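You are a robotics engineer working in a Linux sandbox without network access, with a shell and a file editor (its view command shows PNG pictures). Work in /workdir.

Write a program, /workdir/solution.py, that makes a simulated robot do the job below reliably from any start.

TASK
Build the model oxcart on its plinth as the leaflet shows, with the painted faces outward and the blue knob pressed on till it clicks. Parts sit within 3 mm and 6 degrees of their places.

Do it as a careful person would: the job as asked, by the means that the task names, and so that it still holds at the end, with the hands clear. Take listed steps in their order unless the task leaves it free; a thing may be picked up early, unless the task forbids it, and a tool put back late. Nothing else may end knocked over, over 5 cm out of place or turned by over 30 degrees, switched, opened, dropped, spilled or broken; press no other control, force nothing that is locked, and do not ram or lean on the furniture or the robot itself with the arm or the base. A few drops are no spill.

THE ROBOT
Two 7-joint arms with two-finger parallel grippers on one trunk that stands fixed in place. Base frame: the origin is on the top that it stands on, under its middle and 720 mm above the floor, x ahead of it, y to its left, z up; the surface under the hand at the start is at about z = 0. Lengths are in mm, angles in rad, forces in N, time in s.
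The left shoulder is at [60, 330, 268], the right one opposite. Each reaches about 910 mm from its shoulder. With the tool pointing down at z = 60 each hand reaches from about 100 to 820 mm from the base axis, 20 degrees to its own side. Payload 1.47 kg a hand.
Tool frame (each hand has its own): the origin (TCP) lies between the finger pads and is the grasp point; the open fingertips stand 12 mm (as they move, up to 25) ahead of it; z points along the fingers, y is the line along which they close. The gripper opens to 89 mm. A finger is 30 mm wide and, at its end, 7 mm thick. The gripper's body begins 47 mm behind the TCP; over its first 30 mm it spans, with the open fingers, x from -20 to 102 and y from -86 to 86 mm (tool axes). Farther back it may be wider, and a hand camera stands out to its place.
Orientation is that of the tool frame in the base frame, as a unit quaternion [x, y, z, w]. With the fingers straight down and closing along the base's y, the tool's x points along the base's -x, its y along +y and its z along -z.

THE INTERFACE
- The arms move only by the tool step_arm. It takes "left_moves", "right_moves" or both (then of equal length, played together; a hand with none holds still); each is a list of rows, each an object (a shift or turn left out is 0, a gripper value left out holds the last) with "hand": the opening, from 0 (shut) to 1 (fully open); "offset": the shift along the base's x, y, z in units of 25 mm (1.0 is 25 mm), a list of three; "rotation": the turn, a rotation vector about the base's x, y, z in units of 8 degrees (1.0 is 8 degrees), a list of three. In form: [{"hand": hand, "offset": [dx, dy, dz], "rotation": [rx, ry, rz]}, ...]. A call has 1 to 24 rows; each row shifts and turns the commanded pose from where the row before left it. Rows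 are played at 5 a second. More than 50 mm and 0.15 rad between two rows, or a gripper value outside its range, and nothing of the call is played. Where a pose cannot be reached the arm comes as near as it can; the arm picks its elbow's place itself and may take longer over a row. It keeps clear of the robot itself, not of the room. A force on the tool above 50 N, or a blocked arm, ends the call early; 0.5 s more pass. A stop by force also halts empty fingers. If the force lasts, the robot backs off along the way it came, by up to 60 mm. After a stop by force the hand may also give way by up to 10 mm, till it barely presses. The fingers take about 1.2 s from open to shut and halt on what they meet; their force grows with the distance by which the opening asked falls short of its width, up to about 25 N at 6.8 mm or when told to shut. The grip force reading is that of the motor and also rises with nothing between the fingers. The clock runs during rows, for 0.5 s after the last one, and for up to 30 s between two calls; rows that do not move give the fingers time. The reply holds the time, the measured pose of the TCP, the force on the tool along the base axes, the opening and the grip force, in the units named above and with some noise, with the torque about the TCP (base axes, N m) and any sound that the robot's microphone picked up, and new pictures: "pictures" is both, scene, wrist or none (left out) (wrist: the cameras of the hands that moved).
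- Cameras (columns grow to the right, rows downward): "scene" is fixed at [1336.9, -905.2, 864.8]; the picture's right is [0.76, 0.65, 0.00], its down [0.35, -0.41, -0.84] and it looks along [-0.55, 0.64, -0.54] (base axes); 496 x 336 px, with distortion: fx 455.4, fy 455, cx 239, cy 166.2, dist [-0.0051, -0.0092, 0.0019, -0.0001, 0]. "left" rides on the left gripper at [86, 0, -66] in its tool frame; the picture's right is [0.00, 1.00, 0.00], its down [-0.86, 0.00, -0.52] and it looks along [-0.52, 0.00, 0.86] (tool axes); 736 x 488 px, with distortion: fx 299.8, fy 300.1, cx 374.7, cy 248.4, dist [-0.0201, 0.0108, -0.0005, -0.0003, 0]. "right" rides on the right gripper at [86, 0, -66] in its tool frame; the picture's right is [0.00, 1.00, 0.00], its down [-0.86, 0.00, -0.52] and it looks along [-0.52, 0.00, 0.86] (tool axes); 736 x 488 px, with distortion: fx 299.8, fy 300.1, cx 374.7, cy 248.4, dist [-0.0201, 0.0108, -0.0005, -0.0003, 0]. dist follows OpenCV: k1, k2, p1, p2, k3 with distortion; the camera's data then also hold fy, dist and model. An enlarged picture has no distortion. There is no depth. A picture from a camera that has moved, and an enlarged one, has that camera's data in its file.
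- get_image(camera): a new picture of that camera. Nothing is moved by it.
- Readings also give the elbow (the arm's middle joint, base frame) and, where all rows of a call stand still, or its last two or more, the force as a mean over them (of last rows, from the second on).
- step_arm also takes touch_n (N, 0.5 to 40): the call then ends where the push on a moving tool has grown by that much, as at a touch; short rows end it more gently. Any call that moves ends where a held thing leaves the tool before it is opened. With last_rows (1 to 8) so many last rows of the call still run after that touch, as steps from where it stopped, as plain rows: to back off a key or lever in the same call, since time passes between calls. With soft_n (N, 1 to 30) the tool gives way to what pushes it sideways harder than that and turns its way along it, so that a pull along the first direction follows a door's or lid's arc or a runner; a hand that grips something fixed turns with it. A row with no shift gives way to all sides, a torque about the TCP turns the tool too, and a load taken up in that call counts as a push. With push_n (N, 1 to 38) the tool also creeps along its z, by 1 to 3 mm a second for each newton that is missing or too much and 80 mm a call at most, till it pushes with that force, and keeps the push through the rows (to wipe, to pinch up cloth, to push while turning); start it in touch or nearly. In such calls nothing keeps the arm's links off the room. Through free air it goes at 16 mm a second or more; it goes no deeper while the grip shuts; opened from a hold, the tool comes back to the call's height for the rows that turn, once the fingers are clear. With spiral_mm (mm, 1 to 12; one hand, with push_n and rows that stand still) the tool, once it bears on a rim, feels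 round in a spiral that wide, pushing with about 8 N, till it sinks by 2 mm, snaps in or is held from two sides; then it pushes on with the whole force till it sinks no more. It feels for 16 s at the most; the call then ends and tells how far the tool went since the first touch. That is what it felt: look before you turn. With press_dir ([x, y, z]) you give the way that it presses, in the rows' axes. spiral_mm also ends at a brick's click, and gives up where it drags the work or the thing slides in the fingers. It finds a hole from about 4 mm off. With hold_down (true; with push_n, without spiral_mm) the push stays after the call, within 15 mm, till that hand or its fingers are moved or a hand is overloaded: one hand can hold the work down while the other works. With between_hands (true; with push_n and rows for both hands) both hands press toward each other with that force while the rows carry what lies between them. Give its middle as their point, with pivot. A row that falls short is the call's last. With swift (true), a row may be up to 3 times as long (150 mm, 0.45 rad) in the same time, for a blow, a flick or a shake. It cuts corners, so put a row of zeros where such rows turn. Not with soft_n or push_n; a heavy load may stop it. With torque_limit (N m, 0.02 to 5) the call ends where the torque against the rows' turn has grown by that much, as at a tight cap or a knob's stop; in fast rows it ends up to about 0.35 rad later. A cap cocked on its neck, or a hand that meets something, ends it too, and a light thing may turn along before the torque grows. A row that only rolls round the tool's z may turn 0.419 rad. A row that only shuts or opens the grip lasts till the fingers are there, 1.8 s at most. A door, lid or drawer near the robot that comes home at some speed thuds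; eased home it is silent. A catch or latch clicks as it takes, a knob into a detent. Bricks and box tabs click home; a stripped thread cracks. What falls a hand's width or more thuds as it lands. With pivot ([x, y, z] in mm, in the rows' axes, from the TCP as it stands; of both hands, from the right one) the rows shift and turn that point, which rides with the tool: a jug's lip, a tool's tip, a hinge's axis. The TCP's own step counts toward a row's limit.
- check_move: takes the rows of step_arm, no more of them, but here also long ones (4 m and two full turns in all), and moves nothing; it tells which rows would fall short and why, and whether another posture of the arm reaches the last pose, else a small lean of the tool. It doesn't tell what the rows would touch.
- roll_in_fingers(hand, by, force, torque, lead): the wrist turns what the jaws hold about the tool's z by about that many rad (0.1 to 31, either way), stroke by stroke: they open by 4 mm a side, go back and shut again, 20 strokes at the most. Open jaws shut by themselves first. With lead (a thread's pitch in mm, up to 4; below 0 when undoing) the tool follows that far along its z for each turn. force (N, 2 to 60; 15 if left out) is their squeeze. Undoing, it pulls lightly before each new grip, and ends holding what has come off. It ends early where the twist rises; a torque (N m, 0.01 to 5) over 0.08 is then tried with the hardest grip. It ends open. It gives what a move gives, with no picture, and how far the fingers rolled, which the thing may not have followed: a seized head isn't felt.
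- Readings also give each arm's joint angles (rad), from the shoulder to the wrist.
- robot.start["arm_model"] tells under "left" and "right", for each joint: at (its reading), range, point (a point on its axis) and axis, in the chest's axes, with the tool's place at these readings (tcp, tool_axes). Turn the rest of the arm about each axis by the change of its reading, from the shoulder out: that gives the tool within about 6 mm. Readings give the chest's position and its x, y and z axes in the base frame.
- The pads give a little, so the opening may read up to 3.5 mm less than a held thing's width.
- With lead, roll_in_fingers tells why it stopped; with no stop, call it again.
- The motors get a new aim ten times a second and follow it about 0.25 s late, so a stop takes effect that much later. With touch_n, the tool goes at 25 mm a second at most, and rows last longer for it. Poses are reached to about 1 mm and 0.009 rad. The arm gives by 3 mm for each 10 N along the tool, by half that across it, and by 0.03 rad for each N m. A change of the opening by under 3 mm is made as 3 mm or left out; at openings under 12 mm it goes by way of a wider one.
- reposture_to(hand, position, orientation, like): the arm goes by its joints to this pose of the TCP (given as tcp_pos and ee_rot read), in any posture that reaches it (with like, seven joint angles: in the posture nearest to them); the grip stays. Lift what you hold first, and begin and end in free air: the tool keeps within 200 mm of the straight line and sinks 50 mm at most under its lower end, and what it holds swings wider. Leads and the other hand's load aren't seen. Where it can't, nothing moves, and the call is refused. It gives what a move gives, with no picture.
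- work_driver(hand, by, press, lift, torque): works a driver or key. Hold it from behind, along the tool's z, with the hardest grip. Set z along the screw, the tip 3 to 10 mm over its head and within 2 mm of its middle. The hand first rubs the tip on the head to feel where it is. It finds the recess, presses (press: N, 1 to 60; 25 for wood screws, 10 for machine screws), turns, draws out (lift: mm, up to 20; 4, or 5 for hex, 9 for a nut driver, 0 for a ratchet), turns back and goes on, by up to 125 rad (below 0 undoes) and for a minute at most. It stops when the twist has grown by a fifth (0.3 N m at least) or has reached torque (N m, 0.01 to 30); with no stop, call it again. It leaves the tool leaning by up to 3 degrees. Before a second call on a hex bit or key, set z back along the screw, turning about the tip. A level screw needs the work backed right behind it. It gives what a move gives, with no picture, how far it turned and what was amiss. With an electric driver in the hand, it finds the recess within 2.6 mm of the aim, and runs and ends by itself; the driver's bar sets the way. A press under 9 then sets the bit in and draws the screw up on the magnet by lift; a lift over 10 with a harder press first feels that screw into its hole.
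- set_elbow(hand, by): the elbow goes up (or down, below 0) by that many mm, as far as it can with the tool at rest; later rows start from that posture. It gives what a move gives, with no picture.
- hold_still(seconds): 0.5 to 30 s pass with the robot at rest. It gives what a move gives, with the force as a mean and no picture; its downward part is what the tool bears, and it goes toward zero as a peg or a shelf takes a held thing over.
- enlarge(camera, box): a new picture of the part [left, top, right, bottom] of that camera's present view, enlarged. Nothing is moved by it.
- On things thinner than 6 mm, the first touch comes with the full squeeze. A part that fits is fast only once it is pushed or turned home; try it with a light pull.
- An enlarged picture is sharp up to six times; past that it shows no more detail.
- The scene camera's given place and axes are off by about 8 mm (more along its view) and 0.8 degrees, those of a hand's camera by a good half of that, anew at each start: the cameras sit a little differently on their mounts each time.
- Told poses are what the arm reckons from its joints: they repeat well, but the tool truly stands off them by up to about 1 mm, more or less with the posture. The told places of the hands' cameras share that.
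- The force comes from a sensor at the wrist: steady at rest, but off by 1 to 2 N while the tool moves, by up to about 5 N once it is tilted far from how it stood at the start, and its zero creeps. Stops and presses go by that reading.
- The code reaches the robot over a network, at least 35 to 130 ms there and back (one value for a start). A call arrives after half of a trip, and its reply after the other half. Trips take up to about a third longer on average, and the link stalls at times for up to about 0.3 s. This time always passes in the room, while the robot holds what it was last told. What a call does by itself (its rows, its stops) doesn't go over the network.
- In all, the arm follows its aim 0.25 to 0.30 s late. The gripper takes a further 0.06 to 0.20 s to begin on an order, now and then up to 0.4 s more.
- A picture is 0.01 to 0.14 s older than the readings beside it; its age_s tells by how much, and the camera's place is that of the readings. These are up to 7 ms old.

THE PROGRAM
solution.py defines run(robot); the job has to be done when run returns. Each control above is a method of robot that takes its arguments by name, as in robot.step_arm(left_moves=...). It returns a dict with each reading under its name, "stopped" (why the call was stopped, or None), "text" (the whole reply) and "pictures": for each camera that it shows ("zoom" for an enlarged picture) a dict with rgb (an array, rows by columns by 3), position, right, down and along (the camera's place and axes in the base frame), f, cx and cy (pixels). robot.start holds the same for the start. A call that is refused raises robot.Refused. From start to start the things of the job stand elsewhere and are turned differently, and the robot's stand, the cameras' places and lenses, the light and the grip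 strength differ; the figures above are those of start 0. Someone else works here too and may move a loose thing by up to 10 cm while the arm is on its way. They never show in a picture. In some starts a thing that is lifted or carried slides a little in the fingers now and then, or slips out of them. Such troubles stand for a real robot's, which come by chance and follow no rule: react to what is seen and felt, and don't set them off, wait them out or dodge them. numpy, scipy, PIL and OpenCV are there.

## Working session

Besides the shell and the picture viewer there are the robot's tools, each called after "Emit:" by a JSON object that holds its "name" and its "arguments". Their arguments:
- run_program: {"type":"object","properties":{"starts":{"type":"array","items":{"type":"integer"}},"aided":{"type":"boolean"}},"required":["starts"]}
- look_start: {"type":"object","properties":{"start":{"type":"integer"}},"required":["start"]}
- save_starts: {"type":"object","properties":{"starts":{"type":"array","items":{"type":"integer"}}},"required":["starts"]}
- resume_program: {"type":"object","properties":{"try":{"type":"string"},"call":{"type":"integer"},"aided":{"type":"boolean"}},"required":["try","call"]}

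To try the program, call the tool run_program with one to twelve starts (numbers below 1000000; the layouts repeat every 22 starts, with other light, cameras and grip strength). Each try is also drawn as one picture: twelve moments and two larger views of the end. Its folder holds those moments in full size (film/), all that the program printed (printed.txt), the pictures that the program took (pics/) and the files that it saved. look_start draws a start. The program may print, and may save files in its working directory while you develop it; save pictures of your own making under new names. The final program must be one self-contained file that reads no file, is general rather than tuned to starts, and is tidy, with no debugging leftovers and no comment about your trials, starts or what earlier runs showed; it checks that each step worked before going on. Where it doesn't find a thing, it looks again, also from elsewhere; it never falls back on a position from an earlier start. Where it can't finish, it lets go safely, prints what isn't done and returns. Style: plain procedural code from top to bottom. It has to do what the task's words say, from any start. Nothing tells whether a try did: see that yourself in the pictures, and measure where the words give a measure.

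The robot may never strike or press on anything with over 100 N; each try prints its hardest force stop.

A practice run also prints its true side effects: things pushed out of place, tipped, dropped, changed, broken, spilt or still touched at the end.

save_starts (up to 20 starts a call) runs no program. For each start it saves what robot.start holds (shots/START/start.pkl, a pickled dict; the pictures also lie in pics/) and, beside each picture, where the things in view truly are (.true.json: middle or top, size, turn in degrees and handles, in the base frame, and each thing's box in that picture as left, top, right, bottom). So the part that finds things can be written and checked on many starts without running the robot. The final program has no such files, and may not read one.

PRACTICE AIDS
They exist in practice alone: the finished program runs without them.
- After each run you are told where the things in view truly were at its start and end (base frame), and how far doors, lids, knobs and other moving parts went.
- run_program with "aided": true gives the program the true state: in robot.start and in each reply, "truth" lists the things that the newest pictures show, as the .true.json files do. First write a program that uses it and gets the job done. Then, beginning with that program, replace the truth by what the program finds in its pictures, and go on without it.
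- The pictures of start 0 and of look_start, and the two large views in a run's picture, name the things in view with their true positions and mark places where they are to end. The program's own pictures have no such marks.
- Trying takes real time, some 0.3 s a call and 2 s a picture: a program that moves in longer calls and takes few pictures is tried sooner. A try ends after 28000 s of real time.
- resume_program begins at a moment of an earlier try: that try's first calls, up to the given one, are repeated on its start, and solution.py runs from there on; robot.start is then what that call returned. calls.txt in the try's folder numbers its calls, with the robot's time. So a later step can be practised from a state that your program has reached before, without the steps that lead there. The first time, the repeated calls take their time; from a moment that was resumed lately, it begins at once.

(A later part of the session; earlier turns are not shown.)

```bash
cd /workdir; grep -v ' hold ' runs/020_start1/log.txt | awk '/== front gate/{p=1} p' | awk '/== rear gate/{exit} 1' | grep -vE '^   [0-9]+ (repo|step[0-9]+ [lr])' | cut -c1-200 | head -40;  grep -v ' hold ' runs/020_start1/log.txt | grep -E 'search (yoke|bar)|take (yoke|bar)' | head -12 | cut -c1-170
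```

```text
== front gate call 394 cpu 137
 take gate  left [504.6 333.2   7.8  -0.    0.1] tool [504.6 333.1  68.5  -0.    0.1] cost 0.32 open 24.4 cpu 137
   397 step2 touch_n=12 l[504.4 332.2 122.8  -0.2   0.3] w59.8 F[ 0.  -0.2 -0.3] 
  fit [399] body_tray[-0.5 -0.8 -0.2 -0.2  0.  -0. ][  0.95   0.73 424.  ] gate[-0.1 -0.3 -0.9  0.1  0.2  0.1][  0.81   0.83 114.  ]
   402 step3 touch_n=12 l[504.2 332.2  97.3   0.2   0.1] w24.1 F[-0.1 -0.6 -0.4] 
   403 step11 touch_n=6 l[504.6 332.5  67.5   0.2   0.1] w24.1 F[-0.1 -0.5 -0.4] 
   406 step7 touch_n=12 l[504.8 331.9 107.6   0.2   0.1] w5.9 F[-0.1  0.  -0.6] 
   409 step1 touch_n=12 l[501.6 -77.7 232.3 -88.4   0.3] w5.9 F[ 0.3 -0.1 -0.7] 
  fit [412, 414] plinth[-0.5 -0.4  0.  -0.1  0.1 -0. ][  0.96   0.65 190.  ] gate[ 0.1 -0.3  1.4  0.1 -0.1 -0.1][  0.91   0.57 181.  ]
   415 step3 touch_n=12 l[502.2 -78.1 213.5 -88.4   0.3] w5.9 F[-0.1 -0.8  0.2] 
  fit [417, 419] plinth[ 0.1 -0.  -0.   0.  -0.  -0.1][  0.95   0.64 190.  ] gate[-0.2  0.1 -0.2 -0.1 -0.  -0. ][  0.9    0.56 182.  ]
   420 step1 touch_n=12 l[501.2 -78.1 213.4 -88.4   0.3] w5.9 F[ 0.1 -0.8 -0.4] 
  before [  0.1   0.6 -60.8  -0.1   0.1   0.1]
   421 step24 touch_n=4 l[501.8 -78.2 176.7 -88.4   0.3] w5.9 F[-0.1 -0.5 -1.1] 
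   422 step17 touch_n=4 l[501.9 -78.2 152.6 -88.4   0.3] w5.9 F[-0.4  0.1  1.4] 
  after [ 0.4 -0.2 -0.   0.   0.2  0.1] left 0.0
   426 step6 touch_n=12 l[502.  -77.3 206.7 -88.4   0.2] w24.1 F[-0.1 -0.2 -0.6] 
  fit [430, 432] plinth[ 0.3  0.  -0.  -0.   0.   0. ][  0.96   0.62 158.  ] gate[-0.4  3.3 -0.   3.7  0.1  0. ][  0.95   0.6  126.  ]
 TROUBLE 432 the front gate does not sit in its place
 confirm front gate [0. 0. 0. 0. 0. 0.]
 take gate  right [504.8 -77.6  92.9 -88.5   3.5] tool [501.  -77.8 153.5  91.5   3.5] cost 0.01 open 24.4 cpu 140
  fit [439] gate[ 1.1  0.1  0.3 -0.2 -0.   0. ][ 0.96  0.75 69.  ]
   442 step3 touch_n=12 r[500.  -79.  183.5  91.7   3.2] w24.1 F[-0.1 -0.5 -0.5] 
   443 step10 touch_n=6 r[501.6 -79.  154.1  91.7   3.2] w24.1 F[-0.1 -0.7 -0.7] 
   446 step7 touch_n=12 r[500.6 -78.3 192.8  92.    2.8] w5.9 F[-3.1 -0.4 -2.2] 
 put_down gate
   449 step6 touch_n=12 r[570.3 168.3  99.1  45.    0.2] w5.9 F[-0.1 -0.5 -0.9] 
   450 step19 touch_n=3 r[570.4 168.8  69.2  45.    0.3] w5.9 F[-0.2 -0.9  0.2] TOUCH
   453 step6 touch_n=12 r[570.2 168.1 124.   45.    0.2] w24.1 F[-0.1 -0.2 -0.9] 
 take gate  left [ 570.7  168.8    7.7 -135.     0.2] tool [570.5 168.9  68.4  45.    0.2] cost 0.32 open 24.4 cpu 142
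  fit [457] gate[ 0.6  0.1 -1.4 -1.  -0.9 -0.1][  0.97   0.78 111.  ]
   460 step3 touch_n=12 l[572.1 168.6  97.   44.8   1.1] w24.1 F[-0.2 -0.2 -0.4] 
   461 step11 touch_n=6 l[570.8 167.9  67.2  44.8   1.1] w24.1 F[-0.1 -0.4 -0.4] 
   464 step7 touch_n=12 l[570.8 167.9 107.8  44.8   1.1] w5.9 F[ 0.1 -0.6 -0.8] 
   467 step1 touch_n=12 l[501.7 -78.6 232.8  91.3   0.1] w5.9 F[-0.1 -0.4 -0.5] 
  fit [472, 474] plinth[ 0.5 -0.4 -0.  -0.   0.1  0. ][  0.97   0.72 191.  ] gate[-1.  -0.2  1.7 -0.1  0.9  0.1][  0.91   0.59 182.  ]
   475 step3 touch_n=12 l[503.4 -78.9 213.8  91.3   0.8] w5.9 F[-0.2 -0.2 -0.7] 
  fit [477, 479] plinth[ 0.2 -0.1 -0.   0.  -0.   0. ][  0.97   0.7  191.  ] gate[ 0.1 -0.   0.2 -0.  -0.1 -0.1][  0.92   0.6  183.  ]
   480 step1 touch_n=12 l[504.  -79.2 212.4  91.3   0.8] w5.9 F[-0.1 -0.5 -0.8] 
  before [ -0.7   0.6 -59.9  -0.3  -0.2   0.2]
 search yoke 16 0.89[652. 184.   7. 177.   1.] 0.89[652. 184.   7. 177.   1.] 0.48[652. 184.  31.  -2.   2.] cpu 54
 search bar 16 0.85[ 670.  412.   -0. -159.    2.] 0.85[ 670.  412.   -0. -159.    3.] 0.85[ 670.  412.   -0. -159.    3.] cpu 59
 search bar 16 0.79[320. 264.   0.  -8.   2.] 0.78[320. 264.   0. 172.   2.] 0.78[320. 264.   0. 172.   2.] cpu 64
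 take bar  left [320.2 264.4   0.2  -8.4   1.9] tool [316.4 232.7  27.2 -98.4   1.9] cost 5.84 open 28 cpu 164
 search bar 3 0.78[669. 411.  -1.  21.   1.] 0.78[669. 411.  -1.  21.   1.] 0.78[669. 411.  -1.  21.   1.] cpu 178
 take bar  left [669.2 411.   -0.7  20.9   0.8] tool [660.  434.2  26.3 110.9   0.8] cost 6.20 open 34 cpu 181
 take yoke  left [652.2 184.4   7.4 177.3   1.3] tool [650.  152.5  39.4 -92.7   1.3] cost 1.56 open 33.4 cpu 186
 search yoke 3 0.75[270. 439.   0. -90.   1.] 0.75[270. 440.   0.  90.   1.] 0.75[270. 439.   0. -90.   1.] cpu 195
 take yoke  left [270.  438.9   0.  -90.1   0.9] tool [302.1 439.3  31.9  -0.1   0.9] cost 2.03 open 33.4 cpu 197
 search yoke 3 0.76[270. 439.  -0. -90.   1.] 0.76[270. 439.  -0. -90.   0.] 0.74[270. 440.  -0.  90.   1.] cpu 199
 take yoke  left [270.  438.9  -0.  -90.1   0.8] tool [302.1 439.3  31.9  -0.1   0.8] cost 2.05 open 33.4 cpu 202
 search yoke 3 0.75[270. 439.   0. -90.   1.] 0.74[270. 439.   0. -90.   1.] 0.73[270. 439.   0.  90.   1.] cpu 204
```

```bash
cd /workdir; ls runs/020_start1/o*.jpg | sed 's/.*o0*//; s/.jpg//' | awk '($1>415&&$1<436)||($1>700&&$1<795)' | tr '\n' ' '
```

```text
417 419 430 432 709 711 714 716 722 724 730 732 738 740 746 748 754 756 786 
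```

```bash
cd /workdir; wc -l src/*.py; ls dev runs; cat src/a_geometry.py src/b_shapes.py
```

```text
  160 src/a_geometry.py
   84 src/b_shapes.py
  105 src/c_vision.py
  145 src/d_fit.py
  242 src/e_find.py
  263 src/f_arm.py
  132 src/g_look.py
  197 src/h_plan.py
  229 src/i_job.py
  130 src/j_floor.py
   40 src/k_knob.py
   65 src/z_run.py
 1792 total
dev:
ba.py
build.py
cal4.py
dv.py
e1.py
e2.py
e3.py
e4.py
e5.py
e6.py
ed.py
fake.py
fit2.py
fitdim.py
geo.py
ld.py
ld2.py
lm.py
mont.py
om.py
ortho.py
parts0.py
parts1.py
py
sol.py
soldev.py
st004.pkl
st005.pkl
st2.pkl
t1.py
t10.py
t11.py
t12.py
t13.py
t14.py
t2.py
t3.py
t4.py
t5.py
t6.py
t7.py
t8.py
t9.py
truth.py
wrap.py
x1.py
xlib.py

runs:
002_start8
003_start0
004_start0
005_start9
006_start0
006_start1
006_start13
006_start14
006_start19
006_start2
006_start3
006_start4
006_start7
006_start9
007_start0
008_start0
009_start0
010_start0
011_start0
012_start0
013_start0
014_start0
015_start0
016_start0
017_start0
018_start0
019_start0
020_start1
020_start3
020_start4
"""Builds the model oxcart on its plinth, in the order of the leaflet.

Lengths are in mm and poses are 4 x 4 matrices in the base frame. Every part is described by a few
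convex solids. The same description serves to find the part in the hand cameras' pictures, to
measure how it lies in the fingers, and to keep the hands clear of it.
"""
import functools
import itertools

import cv2
import numpy as np
from scipy.spatial import ConvexHull
from scipy.spatial.distance import cdist
from scipy.spatial.transform import Rotation

X, Y, Z = np.eye(3)
HANDS = ("left", "right")
PAINTS = ["unseen", "mark", "red", "blue", "yellow", "green", "wood", "brass", "black", "paper", "dark", "tray", "table", "room"]
STATE = {}


# ---------------------------------------------------------------- poses

def shift(x=0.0, y=0.0, z=0.0):
    pose = np.eye(4)
    pose[:3, 3] = x, y, z
    return pose


def twist(step):
    """The pose of a shift (first three numbers) and a rotation vector (last three)."""
    pose = shift(*step[:3])
    pose[:3, :3] = cv2.Rodrigues(np.array(step[3:], float))[0]
    return pose


def untwist(pose):
    return np.r_[pose[:3, 3], Rotation.from_matrix(pose[:3, :3]).as_rotvec()]


def turn(axis, degrees):
    return twist(np.r_[0, 0, 0, axis * np.radians(degrees)])


def inverse(pose):
    back = np.eye(4)
    back[:3, :3] = pose[:3, :3].T
    back[:3, 3] = -pose[:3, 3] @ pose[:3, :3]
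    return back


def carry(pose, points):
    return points @ pose[:3, :3].T + pose[:3, 3]


def unit(vectors):
    return vectors / np.maximum(np.linalg.norm(vectors, axis=-1, keepdims=True), 1e-9)


def dot(a, b):
    return (a * b).sum(-1)


# ---------------------------------------------------------------- solids

def box(xs, ys, zs, paint, bevel=0.0):
    """A box between the given bounds; a single number stands for minus to plus that number."""
    spans = [span if np.ndim(span) else (-span, span) for span in (xs, ys, zs)]
    return dict(corners=np.array(list(itertools.product(*spans)), float), paint=paint, bevel=bevel)


def lathe(axis, at, profile, paint, sides=20):
    """A round solid about the x, y or z axis (0, 1, 2) with a profile of (height, radius) pairs."""
    angles = np.arange(sides) * 2 * np.pi / sides
    ring = np.c_[np.cos(angles), np.sin(angles)] * (1 + (np.pi / sides) ** 2 / 3)
    corners = np.concatenate([np.c_[radius * ring, np.full(sides, height)] for height, radius in profile])
    return dict(corners=np.roll(corners, axis + 1, axis=1) + at, paint=paint, bevel=0.0)


def prism(half, outline, paint):
    """A solid that is 2 * half thick along x, with an outline of (y, z) pairs."""
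    return dict(corners=np.array([(x, y, z) for y, z in outline for x in (-half, half)], float), paint=paint, bevel=0.0)


def peg(x, y, foot, tip, radius, chamfer):
    shoulder = tip - chamfer * np.sign(tip - foot)
    return lathe(2, (x, y, 0), [(foot, radius), (shoulder, radius), (tip, radius - chamfer)], "wood")


def disc(axis, at, radius, paint="mark", sides=16):
    """A round mark on a face, such as the mouth of a hole."""
    return dict(lathe(axis, at, [(-0.05, radius), (0.05, radius)], paint, sides), flat=True)


def hull_edges(hull, spacing):
    """Points along the edges of one solid, with the edge's direction and the two faces beside it."""
    rows = []
    for face, neighbours in enumerate(hull.neighbors):
        for slot, other in enumerate(neighbours):
            first, second = hull.equations[[face, other], :3]
            start, end = hull.points[np.delete(hull.simplices[face], slot)]
            length = np.linalg.norm(end - start)
            if other < face or first @ second > 0.9999 or length < 0.3:
                continue
            count = int(np.ceil(length / spacing - 0.2)) or 1
            for share in (np.arange(count) + 0.5) / count:
                rows.append(np.r_[start + share * (end - start), (end - start) / length, first, second])
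    return np.array(rows)


def hull_skin(hull, spacing):
    """Points spread evenly over the faces of one solid, with their normals."""
    triangles = hull.points[hull.simplices]
    areas = np.linalg.norm(np.cross(triangles[:, 1] - triangles[:, 0], triangles[:, 2] - triangles[:, 0]), axis=1) / 2
    count = int(areas.sum() / spacing ** 2) + 1
    faces = np.searchsorted(np.cumsum(areas), (np.arange(count) + 0.5) / count * areas.sum())
    shares = np.random.default_rng(0).dirichlet(np.ones(3), count)
    return np.c_[np.einsum("ij,ijk->ik", shares, triangles[faces]), hull.equations[faces, :3]]


def spread_out(skin):
    """Skin points in such an order that the first so many of them always cover the shape evenly."""
    places, order, gaps = skin[:, :6] * (1, 1, 1, 20, 20, 20), [0], np.inf
    while len(order) < min(len(skin), 1200):
        gaps = np.minimum(gaps, np.linalg.norm(places - places[order[-1]], axis=1))
        order.append(gaps.argmax())
    return skin[order]


def depth_inside(shape, points):
    """How far each point lies outside the shape (a lower bound); below zero inside it."""
    gaps = points @ shape["planes"][:, :3].T + shape["planes"][:, 3]
    return np.maximum.reduceat(gaps, shape["first_plane"], axis=1).min(1)


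def make_shape(solids, spacing=2.5):
    """All that the program needs to know of a rigid thing made of these solids."""
    planes, edges, skin = [], [], np.zeros((0, 7))
    for solid in solids:
        hull = ConvexHull(solid["corners"])
        paint, flat = PAINTS.index(solid["paint"]), solid.get("flat", False)
        rows = hull_edges(hull, spacing)
        edges.append(np.c_[rows, np.tile([solid["bevel"], paint, flat], (len(rows), 1))])
        if flat:
            skin[(skin[:, :3] @ hull.equations[:, :3].T + hull.equations[:, 3]).max(1) < 0.3, 6] = paint
        else:
            planes.append(hull.equations[np.unique(hull.equations.round(3), axis=0, return_index=True)[1]])
            rows = hull_skin(hull, spacing * 1.3)
            skin = np.r_[skin, np.c_[rows, np.full(len(rows), paint)]]
    edges = np.concatenate(edges)
    corners = np.concatenate([solid["corners"] for solid in solids])
    centre = (corners.min(0) + corners.max(0)) / 2
    shape = dict(planes=np.concatenate(planes), first_plane=np.cumsum([0] + [len(p) for p in planes[:-1]]),
                 solids=solids, corners=corners, centre=centre, radius=np.linalg.norm(corners - centre, axis=1).max())
    buried = [depth_inside(shape, edges[:, :3] + 0.4 * edges[:, a:a + 3] + lean * edges[:, b:b + 3]) < 0
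              for a, b, lean in ((6, 9, -0.3), (9, 6, -0.3), (6, 9, 0.4))]
    seam = (buried[0] | buried[1]) & ~buried[2] & (edges[:, 14] == 0) & (dot(edges[:, 6:9], edges[:, 9:12]) < 0.5)
    skin = skin[depth_inside(shape, skin[:, :3] + 0.3 * skin[:, 3:6]) > 0]
    cloud = np.concatenate([corners, edges[:, :3], skin[:, :3]])
    return dict(shape, edges=edges[~seam], skin=spread_out(skin), cloud=cloud[np.unique((cloud / spacing).round(), axis=0, return_index=True)[1]])


# ---------------------------------------------------------------- the kit

SIGNS = (1, -1)
QUARTERS = list(itertools.product(SIGNS, SIGNS))
YOKE_HALF = [[(8.9, 0), (23.8, 0), (27.9, 7.7), (8.9, 7.6)], [(16.7, 7.6), (27.9, 7.7), (40, 11.8), (40, 24.4), (16.7, 21.6)],
             [(40, 11.8), (52, 7.8), (57.8, 20.5), (40, 24.4)], [(52, 7.8), (56.2, 0), (65.6, 0), (67.7, 25.1), (57.8, 20.5)]]
SOLIDS = dict(
    plinth=[box(130, 100, (0, 14.5), "dark", 2.2), box((-60.7, -39.3), 25.6, (14.5, 61), "dark", 1.7),
            box((74.4, 89.8), 11.9, (14.5, 66.4), "dark", 1.7)] + [peg(-50, s * 16, 61, 73, 4, 1.6) for s in SIGNS],
    chassis=[box(11, 54, 11, "red"), box((11, 188), 8, (-4.5, 10.6), "red", 1.6), peg(176.1, 0, 10.6, 36.1, 4, 1.6)]
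    + [solid for s in SIGNS for solid in (lathe(1, (0, 0, 0), [(s * 54, 8), (s * 97.1, 8), (s * 99.1, 6)], "wood"),
                                          peg(0, s * 30, 11, 20.6, 4, 1.55), disc(2, (0, s * 16, 11), 4.1),
                                          disc(2, (0, s * 87, 7.8), 2.5))],
    wheel=[lathe(1, (0, 0, 0), [(-5.7, 55), (5.7, 55)], "black", 48), disc(1, (0, -5.7, 0), 53.6, "red", 48),
           disc(1, (0, 5.7, 0), 53.6, "unseen", 48), lathe(1, (0, 0, 0), [(-11.5, 14), (-5.7, 14)], "red"),
           lathe(1, (0, 0, 0), [(5.7, 14), (12.5, 14)], "yellow"), disc(1, (0, 12.5, 0), 8.3), disc(1, (0, -11.5, 0), 8.3)],
    pin=[lathe(2, (0, 0, 0), [(0, 2.33), (19.6, 2.33)], "brass", 16),
         lathe(2, (0, 0, 0), [(19.6, 5.45), (21.3, 6.4), (37.5, 6.4), (40.5, 4)], "brass")],
    floor=[box(75.1, 52.1, (0, 10), "mark"), dict(box(75.1, 52.1, (9.95, 10.05), "wood"), flat=True)]
    + [disc(2, (a * 62, b * 44.5, 10), 3.6) for a, b in QUARTERS] + [disc(2, (0, s * 30, 10), 4) for s in SIGNS],
    side=[box(52, 3.8, (0, 51.3), "red", 1.3)]
    + [solid for s in SIGNS for solid in (box((s * 52, s * 71.7), 5, (0, 57.2), "blue", 1.3),
                                          box((s * 52, s * 58.55), (-10.2, -5), (0, 57), "blue", 1.3),
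                                          box((s * 65.5, s * 71.7), (-10.2, -5), (0, 57), "blue", 1.3),
                                          peg(s * 62, 0, 57.2, 69.4, 3.6, 1.4), peg(s * 62, 0, 0, -9.5, 3.5, 1.4))],
    gate=[box(38.7, 3.2, (0, 56.8), "red", 1.75)],
    sack=[lathe(2, (0, 0, 0), [(0, 18.9), (6.4, 24), (43.3, 24), (48.6, 21.1), (60.3, 9.4)], "wood", 24),
          lathe(2, (0, 0, 0), [(60.3, 10), (62.8, 10)], "green"), lathe(2, (0, 0, 0), [(62.8, 9), (74, 14.7)], "wood")],
    bar=[box(8, 53.9, (0, 11.5), "yellow")] + [disc(2, (0, s * 44.5, 11.5), 3.85) for s in SIGNS],
    yoke=[box(7.7, 16.7, (7.6, 21.6), "green"), disc(2, (0, 0, 21.6), 4.3)]
    + [prism(7.7, [(s * y, z) for y, z in piece], "green") for s in SIGNS for piece in YOKE_HALF],
    knob=[lathe(2, (0, 0, 0), [(0, 9.1), (15.1, 9.1), (20.6, 4)], "blue")],
    body_tray=[box((-86.7, 223.1), (-54, 226), (0, 7.9), "tray", 0.8), box((-86.7, -79.8), (-54, 226), (7.9, 29.5), "tray", 0.8)]
    + [box((s * 45.7 - 4, s * 45.7 + 4), 45.2, (7.9, 16), "wood", 1) for s in SIGNS]
    + [lathe(2, (3.3 + a * 62, 130.75 + b * 25, 0), [(7.9, 9.4), (20, 9.4)], "wood") for a, b in QUARTERS]
    + [box((a * 50 - 6.7, a * 50 + 43.5), (203.8 + b * 3.5, 203.8 + b * 9.6), (7.9, 19.7), "wood", 1) for a, b in QUARTERS],
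    wheel_tray=[box((-47.2, 262.9), 140, (0, 7.8), "tray", 1), box((-47.2, -40.2), 140, (7.8, 29.5), "tray", 1),
                box((140, 148.1), 20, (7.8, 21.6), "wood", 1)]
    + [box((76.7, 147.9), (a * 85 + b * 6.5, a * 85 + b * 12.2), (7.8, 23.5), "wood", 1) for a, b in QUARTERS]
    + [lathe(2, (228.1, s * 85, 0), [(7.8, 8.4), (31.8, 8.4)], "wood") for s in SIGNS],
    leaflet=[dict(corners=np.array([(x, s * half, z) for x, z in profile for s in SIGNS]), paint=paint, bevel=0.0) for half, profile, paint in (
        (210.0, ((0, 4), (-2, 3), (-152.6, 256.7), (-150.6, 257.7)), "paper"), (200.0, ((-6, 0), (-155, 0), (-155, 250)), "unseen"))],
    fingers=[solid for s in SIGNS for solid in (
        box(14.9, (s * 44.5, s * 46.8), (-25.9, 11), "black"), box(15.2, (s * 46.8, s * 52.2), (-28.4, 12.6), "black"),
        box(7.5, (s * 52.2, s * 58.35), (-28.4, -0.3), "black"),
        prism(18, [(s * y, z) for y, z in ((46.5, -33), (50.5, -27), (59.5, -26), (78, -47), (70, -58), (44.5, -49))], "unseen"))])
HALF_TURN = turn(Z, 180)
HOLDERS = dict(
    wheel_tray=[("chassis", shift(0, 0, 26.8)), ("wheel", shift(112.3, 85, 63)), ("wheel", shift(112.3, -85, 63) @ HALF_TURN)],
    body_tray=[("floor", shift(0.35, 0.7, 16)), ("side", shift(3.3, 105.7, 20.2) @ HALF_TURN), ("side", shift(3.3, 155.8, 20.2)),
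               ("gate", shift(-31.6, 203.8, 8)), ("gate", shift(68.4, 203.8, 8))])
SOLIDS.update({"full_" + tray: SOLIDS[tray] + [dict(solid, corners=carry(place, solid["corners"])) for kind, place in parts for solid in SOLIDS[kind]]
               for tray, parts in HOLDERS.items()})


@functools.lru_cache(None)
def shape_of(kind):
    return make_shape(SOLIDS[kind], 5.0 if kind.endswith(("plinth", "leaflet", "tray")) else 2.5)


def tip_ahead(width):
    """How far the fingertips stand ahead of the TCP at this opening."""
    return np.sqrt(55 ** 2 - (width / 2 - 9) ** 2) - 30


@functools.lru_cache(None)
def hand_shape(width, with_camera=True):
    """The gripper in the tool frame, at an opening in whole mm."""
    half, tip = width / 2, tip_ahead(width)
    swing = np.arcsin((half - 9) / 55) + 0.5
    knuckle = (35 + 55 * np.sin(swing), -91 + 55 * np.cos(swing))
    solids = [box(23, 53, (-85, -46), "unseen"), box(38, 52, (-150, -85), "unseen"), box((-57, -22), 20, (-120, -77), "unseen"),
              lathe(2, (0, 0, 0), [(-250, 40), (-150, 40)], "unseen", 8)]
    for profile in ([(84, -68), (102, -55), (114, -80), (86, -100)], [(86, -95), (114, -85), (60, -150), (38, -150), (38, -120)]) * with_camera:
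        solids.append(dict(corners=np.array([(x, s * 22.0, z) for x, z in profile for s in SIGNS]), paint="unseen", bevel=0.0))
    for s in SIGNS:
        link = [(half + 2, tip - 45), (half + 14, tip - 39), (half + 32, tip - 57), (half + 26, tip - 68), (14, -80)]
        solids += [box(15.4, (s * half, s * (half + 7.8)), (tip - 45, tip), "unseen"),
                   box(9, (s * (half + 7), s * (half + 14)), (tip - 45, tip - 7), "unseen"),
                   prism(17, [(s * y, z) for y, z in link], "unseen"),
                   prism(9, [(s * y, z) for y, z in ((half + 26, tip - 56), knuckle, (40, -97), (30, -88))], "unseen")]
    return make_shape(solids, 7.0)
```

```bash
cd /workdir; cat src/f_arm.py src/g_look.py
```

```text
# ---------------------------------------------------------------- moving the arms

WIDEST = 88.8
DOWN = turn(X, 180)


class Trouble(Exception):
    """Something went otherwise than planned; the text says what."""


def call(control, **arguments):
    """Uses one of the robot's controls and notes how the hands then stand."""
    try:
        reply = getattr(STATE["robot"], control)(**arguments)
    except STATE["robot"].Refused as refusal:
        raise Trouble(f"{control} was refused ({refusal})") from refusal
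    note_readings(reply)
    return reply


def note_readings(reply):
    for hand in HANDS:
        if hand + "_tcp_pos" in reply:
            told = shift(*reply[hand + "_tcp_pos"])
            told[:3, :3] = Rotation.from_quat(reply[hand + "_ee_rot"]).as_matrix()
            STATE["stances"][hand] = dict(told=told, width=reply[hand + "_width"], error=STATE["errors"][hand],
                                          angles=np.array(reply[hand + "_joint angles"]),
                                          force=np.array(reply.get(hand + "_mean force", reply[hand + "_ft_force"])))


def tool(hand):
    return tool_pose(STATE["stances"][hand])


def other(hand):
    return HANDS[hand == "left"]


def held_by(hand):
    return [thing for thing in STATE["things"] if thing["parent"] == hand]


def apart(first, second):
    """The distance (mm) and the angle (degrees) between two poses."""
    step = untwist(inverse(first) @ second)
    return np.linalg.norm(step[:3]), np.degrees(np.linalg.norm(step[3:]))


def between(start, goal, share):
    """The pose that lies so far along the straight way from one pose to another."""
    return start @ twist(share * untwist(inverse(start) @ goal))


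def arm_at(hand, angles):
    """The tool's pose at these joint angles, with each joint's axis and a point on it."""
    model = STATE["arms"][hand]
    pose, axes, points = STATE["chest"], [], []
    for axis, point, angle in zip(unit(np.array(model["axis"])), np.array(model["point"]), angles - model["at"]):
        axes.append(pose[:3, :3] @ axis)
        points.append(carry(pose, point))
        link = twist(np.r_[0, 0, 0, axis * angle])
        link[:3, 3] = point - link[:3, :3] @ point
        pose = pose @ link
    end = shift(*model["tcp"])
    end[:3, :3] = np.transpose(model["tool_axes"])
    return pose @ end, np.array(axes), np.array(points)


def angles_for(hand, goal, like=None):
    """Joint angles that put the tool at a pose, with the elbow up or like the given ones; None where there are none."""
    model = STATE["arms"][hand]
    wrist = goal[:3, 3] - 200 * goal[:3, 2] - carry(STATE["chest"], np.array(model["point"][0]))
    if np.linalg.norm(wrist) > 730:
        return None
    angles = np.array([np.arctan2(wrist[1], wrist[0]) * model["axis"][0][2], 0.2, 0, 1.5, 0, 1.2, 0]) if like is None else like.copy()
    if like is None:
        pose, axes, _ = arm_at(hand, angles)
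        angles[6] = axes[6] @ pose[:3, 2] * np.arctan2(goal[:3, 0] @ pose[:3, 1], goal[:3, 0] @ pose[:3, 0])
    free = [0, 1, 3, 4, 5, 6]
    for _ in range(30):
        pose, axes, points = arm_at(hand, angles)
        error = np.r_[(goal - pose)[:3, 3] / 300, cv2.Rodrigues(goal[:3, :3] @ pose[:3, :3].T)[0][:, 0]]
        if np.linalg.norm(error) < 2e-3:
            angles[6] = angles[6] if like is not None else (angles[6] + np.pi) % (2 * np.pi) - np.pi
            return angles if joint_room(hand, angles) > 0.03 else None
        rates = np.c_[np.cross(axes, pose[:3, 3] - points) / 300, axes][free].T
        change = np.linalg.solve(rates.T @ rates + 1e-3 * np.eye(6), rates.T @ error)
        angles[free] += change / max(1, np.abs(change).max() / 0.4)
    return None


def joint_room(hand, angles):
    lowest, highest = np.transpose(STATE["arms"][hand]["range"])
    return min((angles - lowest).min(), (highest - angles).min())


def arm_spine(hand, angles):
    """Points along the middle of an arm, from its foot to its flange."""
    joints = arm_at(hand, angles)[2]
    joints = np.r_[[joints[0] * (1, 1, 0)], joints]
    return np.concatenate([np.linspace(a, b, int(np.linalg.norm(b - a) / 50) + 2)[1:] for a, b in zip(joints, joints[1:])])


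def surroundings(hand, but=(), with_other_arm=True):
    """What a hand has to keep clear of: points on the things and on the other hand, and the other arm's spine."""
    things = [thing for thing in STATE["things"] if thing["parent"] != hand and not among(thing, but)
              and (thing["kind"] == "plinth" or not thing.get("lost"))]
    stance = STATE["stances"][other(hand)]
    clouds = [carry(pose_of(thing), shape_of(thing["kind"])["cloud"]) for thing in things]
    clouds += [carry(tool_pose(stance), hand_shape(round(stance["width"]))["cloud"])] * with_other_arm
    return dict(cloud=np.concatenate([np.zeros((0, 3)), *clouds]), spine=arm_spine(other(hand), stance["angles"])[:None if with_other_arm else 6])


def gap_to(cloud, shape, pose, enough):
    """How far a shape at a pose stays from these points and from the table and its bounds; at most enough."""
    corners = carry(pose, shape["corners"])
    near = cloud[((cloud > corners.min(0) - enough) & (cloud < corners.max(0) + enough)).all(1)]
    near = carry(inverse(pose), near)
    near = near[((near > shape["corners"].min(0) - enough) & (near < shape["corners"].max(0) + enough)).all(1)]
    return min(enough, corners[:, 2].min(), 680 - np.abs(corners[:, 1]).max(), depth_inside(shape, near).min(initial=enough))


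def arm_gap(hand, angles, around):
    """How far an arm's links and its hand stay from the other arm, and its links from all else."""
    spine, pose = arm_spine(hand, angles), arm_at(hand, angles)[0]
    body = np.r_[spine, carry(pose, np.array([(0, 0, -100), (0, 0, -40), (60, 0, -90)]))]
    tall = around["cloud"][around["cloud"][:, 2] > spine[10:, 2].min() - 100][::3]
    return min(cdist(body, around["spine"]).min() - 100, spine[10:, 2].min() - 60, cdist(spine[10:], tall).min(initial=1e3) - 55)


def load_gap(hand, pose, around, enough):
    """How far a hand and what it holds would stay from all else, with the tool at this pose."""
    loads = [(hand_shape(round(STATE["stances"][hand]["width"])), np.eye(4))]
    loads += [(shape_of(thing["kind"]), inverse(tool(hand)) @ pose_of(thing)) for thing in held_by(hand)]
    return min(gap_to(around["cloud"], shape, pose @ place, enough) for shape, place in loads)


def aim_of(hand):
    """Where a hand has been told to be. It rests within a millimetre of that, unless something holds it back."""
    return STATE["aims"][hand] @ twist(STATE["errors"][hand]["step"])


def move(goals, pace=30.0, **options):
    """Moves hands straight to poses, by pace mm a row at most. Returns why it was stopped, or None."""
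    starts = {hand: STATE["aims"][hand] for hand in goals}
    ends = {hand: goal @ inverse(twist(STATE["errors"][hand]["step"])) for hand, goal in goals.items()}
    steps = {hand: np.r_[(ends[hand] - starts[hand])[:3, 3] / 25, np.degrees(untwist(ends[hand] @ inverse(starts[hand]))[3:]) / 8] for hand in goals}
    count = int(max(max(np.linalg.norm(step[:3]) * 25 / pace, np.linalg.norm(step[3:]) * 1.2) for step in steps.values())) + 1
    for first in range(0, count, 24):
        rows = {hand + "_moves": [dict(offset=list(step[:3] / count), rotation=list(step[3:] / count))] * min(24, count - first)
                for hand, step in steps.items()}
        stopped = call("step_arm", **rows, **options)["stopped"]
        if stopped:
            for hand, step in steps.items():
                told = STATE["stances"][hand]["told"]
                share = (told - starts[hand])[:3, 3] @ step[:3] / (25 * step[:3] @ step[:3] + 1e-6)
                on_line = between(starts[hand], ends[hand], share)
                STATE["aims"][hand] = on_line if "row's line" in stopped else told
            return stopped
    STATE["aims"].update(ends)
    return None


def go(hand, goal, pace=30.0):
    """Moves a hand straight to a pose through free air. Unless it is rising fast, it halts at a touch."""
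    for _ in range(2):
        rising = pace > 12 and goal[2, 3] > tool(hand)[2, 3] + 5
        stopped = move({hand: goal}, pace, **{} if rising else dict(touch_n=12))
        if stopped:
            raise Trouble(f"the {hand} hand was {stopped}")
        if max(apart(tool(hand), goal)) < 2.5:
            return
        STATE["aims"][hand] = STATE["stances"][hand]["told"]
    if max(apart(tool(hand), goal)) > 6:
        raise Trouble(f"the {hand} hand does not reach its place")


def set_width(hand, width):
    """Opens or shuts a gripper. Returns the opening that it then has."""
    if abs(STATE["stances"][hand]["width"] - width) > 1.5:
        call("step_arm", **{hand + "_moves": [dict(hand=float(min(width / WIDEST, 1)))]})
        call("hold_still", seconds=0.5)
    return STATE["stances"][hand]["width"]


def leg_is_clear(hand, start, goal, around, margin):
    """Whether the straight way between two poses keeps the margin, or at least as clear as its ends do."""
    distance, angle = apart(start, goal)
    gaps = [load_gap(hand, between(start, goal, share), around, margin) for share in np.linspace(0, 1, int(distance / 12 + angle / 6) + 2)]
    return min(gaps) >= min(gaps[0], gaps[-1]) - 1


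def swing_is_clear(hand, first, last, around):
    """Whether an arm keeps well clear of everything while its joints turn from one posture to another."""
    for angles in np.linspace(first, last, int(np.abs((last - first) * (25, 25, 10, 20, 10, 10, 5)).max()) + 2):
        if load_gap(hand, arm_at(hand, angles)[0], around, 18) < 18 or arm_gap(hand, angles, around) < 0:
            return False
    return True


def way_up(hand, pose, level, around, like=None):
    """A pose over the given one where the hand and its load clear this level, with its joint angles."""
    lowest = load_gap(hand, shift(0, -pose[1, 3], 0) @ pose, dict(cloud=np.zeros((0, 3))), 500)
    inward = unit((arm_spine(hand, STATE["stances"][hand]["angles"])[0] - pose[:3, 3]) * (1, 1, 0))
    for pulled in (0, 40, 90):
        raised = shift(*pulled * inward + max(level - lowest, 0) * Z) @ pose
        angles = angles_for(hand, raised, like)
        if angles is not None and leg_is_clear(hand, pose, raised, around, 12):
            return raised, angles
    return None


def swing(hand, pose, angles):
    """Turns an arm by its joints to a pose."""
    STATE["errors"][hand] = dict(step=np.zeros(6), slack=STANCE_SLACK)
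    reply = call("reposture_to", hand=hand, position=list(pose[:3, 3]), like=list(angles),
                 orientation=list(Rotation.from_matrix(pose[:3, :3]).as_quat()))
    STATE["aims"][hand] = STATE["stances"][hand]["told"] if reply["stopped"] else pose
    if reply["stopped"]:
        raise Trouble(f"the {hand} arm was {reply['stopped']}")


def route(hand, goal, around):
    """A clear way to a pose: the poses and postures between which the arm swings, or None."""
    now, rest = STATE["stances"][hand]["angles"], rest_pose(hand)
    for by_rest, level in itertools.product((False, True), (100, 150, 200, 270, 50, 350)):
        stops = [way_up(hand, tool(hand), level, around, now), way_up(hand, goal, level, around)]
        stops[1:1] = [(rest, angles_for(hand, rest))] * by_rest
        if all(stops) and all(swing_is_clear(hand, first[1], last[1], around) for first, last in zip(stops, stops[1:])):
            return stops
    return None


def travel(hand, goal):
    """Takes a hand through free air to a pose: straight where that is near and clear, else up, across and down."""
    around, (distance, angle) = surroundings(hand), apart(tool(hand), goal)
    if load_gap(hand, goal, around, 1) < 0:
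        raise Trouble(f"there is no room for the {hand} hand")
    if (distance < 180 and angle < 30 and angles_for(hand, goal, STATE["stances"][hand]["angles"]) is not None
            and leg_is_clear(hand, tool(hand), goal, around, 12)):
        return go(hand, goal)
    stops = route(hand, goal, around)
    if stops is None:
        raise Trouble(f"there is no clear way for the {hand} hand")
    if apart(tool(hand), stops[0][0])[0] > 1:
        go(hand, stops[0][0])
    for pose, angles in stops[1:]:
        swing(hand, pose, angles)
    if apart(stops[-1][0], goal)[0] > 0.5:
        go(hand, goal)


def rest_pose(hand):
    side = 1 if hand == "left" else -1
    return shift(330, side * 480, 300) @ turn(Z, -side * 90) @ DOWN


def park(hand):
    """Takes a hand out of the other's way, to its own side."""
    if apart(tool(hand), rest_pose(hand))[0] > 30:
        travel(hand, rest_pose(hand))


# ---------------------------------------------------------------- looking

LOOSE_PARTS = ("yoke", "bar", "bar", "sack", "sack", "knob", "pin", "pin")
# Views of the left half of the table: the spot looked at, the heading from which, and the lean.
SURVEY = [(380, 400, 180, 35), (540, 240, 135, 35), (540, 400, 90, 20), (520, 40, 45, 20),
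          (620, 240, 0, 20), (470, 300, 315, 10), (380, 80, 270, 35), (460, 320, 225, 35)]
CONVINCING = 0.22


def look(hand, zoom_on=None):
    """A view from a hand's camera: all of it, or enlarged about a spot."""
    call("hold_still", seconds=0.5)
    if zoom_on is None:
        view = make_view(hand, call("get_image", camera=hand)["pictures"][hand], STATE["stances"])
        STATE["lenses"][hand] = dict(hand=hand, lens=view["lens"], on_tool=view["on_tool"], size=np.array(view["rgb"].shape[1::-1]))
        return view
    whole = dict(STATE["lenses"][hand], stances=STATE["stances"])
    part = whole["size"] * np.clip(100 / np.linalg.norm(camera_pose(whole)[:3, 3] - zoom_on), 0.25, 0.6)
    corner = np.clip(project(whole, inverse(camera_pose(whole)), zoom_on) - part / 2, 0, whole["size"] - part)
    return make_view(hand, call("enlarge", camera=hand, box=[int(n) for n in (*corner, *corner + part)])["pictures"]["zoom"], STATE["stances"])


def viewpoint(spot, heading, lean, distance):
    """The tool pose whose camera sees a spot from this heading, lean and distance."""
    return shift(*spot) @ turn(Z, heading) @ turn(Y, lean - 20) @ DOWN @ shift(*-CAMERA_AT - distance * turn(Y, -20)[:3, 2])


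def go_and_see(hand, targets, eyes, distances):
    """Puts a free hand where its camera sees these points, from a direction unlike those of the given eyes."""
    around, options, spot = surroundings(hand), [], targets.mean(0)
    blockers = [(shape_of(thing["kind"]), pose_of(thing)) for thing in STATE["things"] if thing["parent"] != other(hand)]
    blockers.append((hand_shape(round(STATE["stances"][other(hand)]["width"])), tool(other(hand))))
    set_width(hand, WIDEST)
    for heading, lean, distance in itertools.product(range(0, 360, 30), (15, 35, 55), distances):
        pose = viewpoint(spot, heading, lean, distance)
        eye = carry(pose, CAMERA_AT)
        alike = max([(unit(eye - spot) @ unit(earlier - spot)) ** 2 for earlier in eyes], default=0)
        cost = 4 * max(alike - 0.3, 0) + 5 * hidden(targets, eye, blockers).mean() + distance / 150 + abs(lean - 35) / 100
        options.append((cost + apart(tool(hand), pose)[1] / 600, pose))
    for _, pose in sorted(options, key=lambda option: option[0]):
        angles = angles_for(hand, pose)
        if angles is not None and strain(hand, angles) < 1 and load_gap(hand, pose, around, 30) == 30 and arm_gap(hand, angles, around) > 30:
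            try:
                travel(hand, pose)
                return True
            except Trouble:
                continue
    return False


def views_of(spot, count, distances=(190, 250, 320)):
    """Views of a spot from several directions, by the free hand that is nearest to it."""
    hand = HANDS[int(spot[1] < 0)]
    hand = other(hand) if held_by(hand) else hand
    park(other(hand))
    views = []
    while len(views) < count and go_and_see(hand, spot + 6 * np.r_[np.eye(3), -np.eye(3)[:2]], [camera_pose(view)[:3, 3] for view in views], distances):
        views.append(look(hand))
    return views


def survey_views():
    """Views of the whole table, each hand seeing its own half."""
    views = []
    for hand, side in zip(HANDS, SIGNS):
        park(other(hand))
        for x, y, heading, lean in SURVEY * (not held_by(hand)):
            set_width(hand, WIDEST)
            try:
                travel(hand, viewpoint((x, side * y, 0), side * heading, lean, 370))
                views.append(look(hand))
            except Trouble:
                continue
    return views


def find(kind, views, area=TABLE_AREA, anyhow=False):
    """A thing of this kind that is not yet known, or None. A doubtful one is looked at from nearer by."""
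    tried = []
    for score, thing in search(kind, views, area, anyhow):
        spot = centre_of(thing)
        if score > 1.5 * CONVINCING or score > CONVINCING and shape_of(kind)["radius"] > 150:
            return thing
        if score > -0.03 and all(np.linalg.norm(spot - earlier) > 30 for earlier in tried):
            tried.append(spot)
            reach = 15 + shape_of(kind)["radius"] / 2
            closer = views_of(spot, 3, (190, 250, 320) if reach < 70 else (370,))
            for score, thing in search(kind, closer, np.array([spot[:2] - reach, spot[:2] + reach]), reach < 70)[:1]:
                if score > CONVINCING:
                    return thing
    return None


def find_anywhere(kind, views):
    """Finds a thing in these views of the table or else in new ones."""
    for attempt in range(3):
        thing = find(kind, views, anyhow=attempt > 0 and shape_of(kind)["radius"] < 150)
        if thing:
            return thing
        if attempt == 1:
            views = [view for spot in itertools.product((330, 620), (-420, -140, 140, 420)) for view in views_of(np.r_[spot, 0], 2, (300,))]
    raise Trouble(f"a {kind} is nowhere to be seen")


def survey():
    """Learns how the cameras sit and where all things are."""
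    views, fingers = survey_views(), []
    for hand in HANDS:
        own = [view for view in views if view["hand"] == hand]
        balance_colours(own)
        fingers.append(calibrate_on_fingers(own))
    for tray, parts in HOLDERS.items():
        holder = find_anywhere("full_" + tray, views)
        seat(holder, None, pose_of(holder), RESTING)["kind"] = tray
        STATE["things"] += [holder] + [seat(dict(kind=kind), holder, place, slack((1.5, 1, 0.7), (2, 1, 1))) for kind, place in parts]
    STATE["built"]["plinth"] = find_anywhere("plinth", views)
    STATE["things"].append(STATE["built"]["plinth"])
    things = list(STATE["things"])
    adjust(views, things, things + errors_in(views) + list(STATE["mounts"].values()), (6, 4, 3, 2, 2), fingers)
    for kind in ("leaflet", *LOOSE_PARTS):
        STATE["things"].append(find_anywhere(kind, views))


def find_again(thing):
    """Looks for a lost thing, first near the spot where it was and then all over the table."""
    near = centre_of(thing)[:2]
    views = views_of(np.r_[np.clip(near, (300, -480), (660, 480)), 20], 3, (300, 350))
    area = np.clip([near - 180, near + 180], *TABLE_AREA)
    found = find(thing["kind"], views, area) or find(thing["kind"], views, area, True) or find_anywhere(thing["kind"], survey_views())
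    thing.update(found, lost=False)
```

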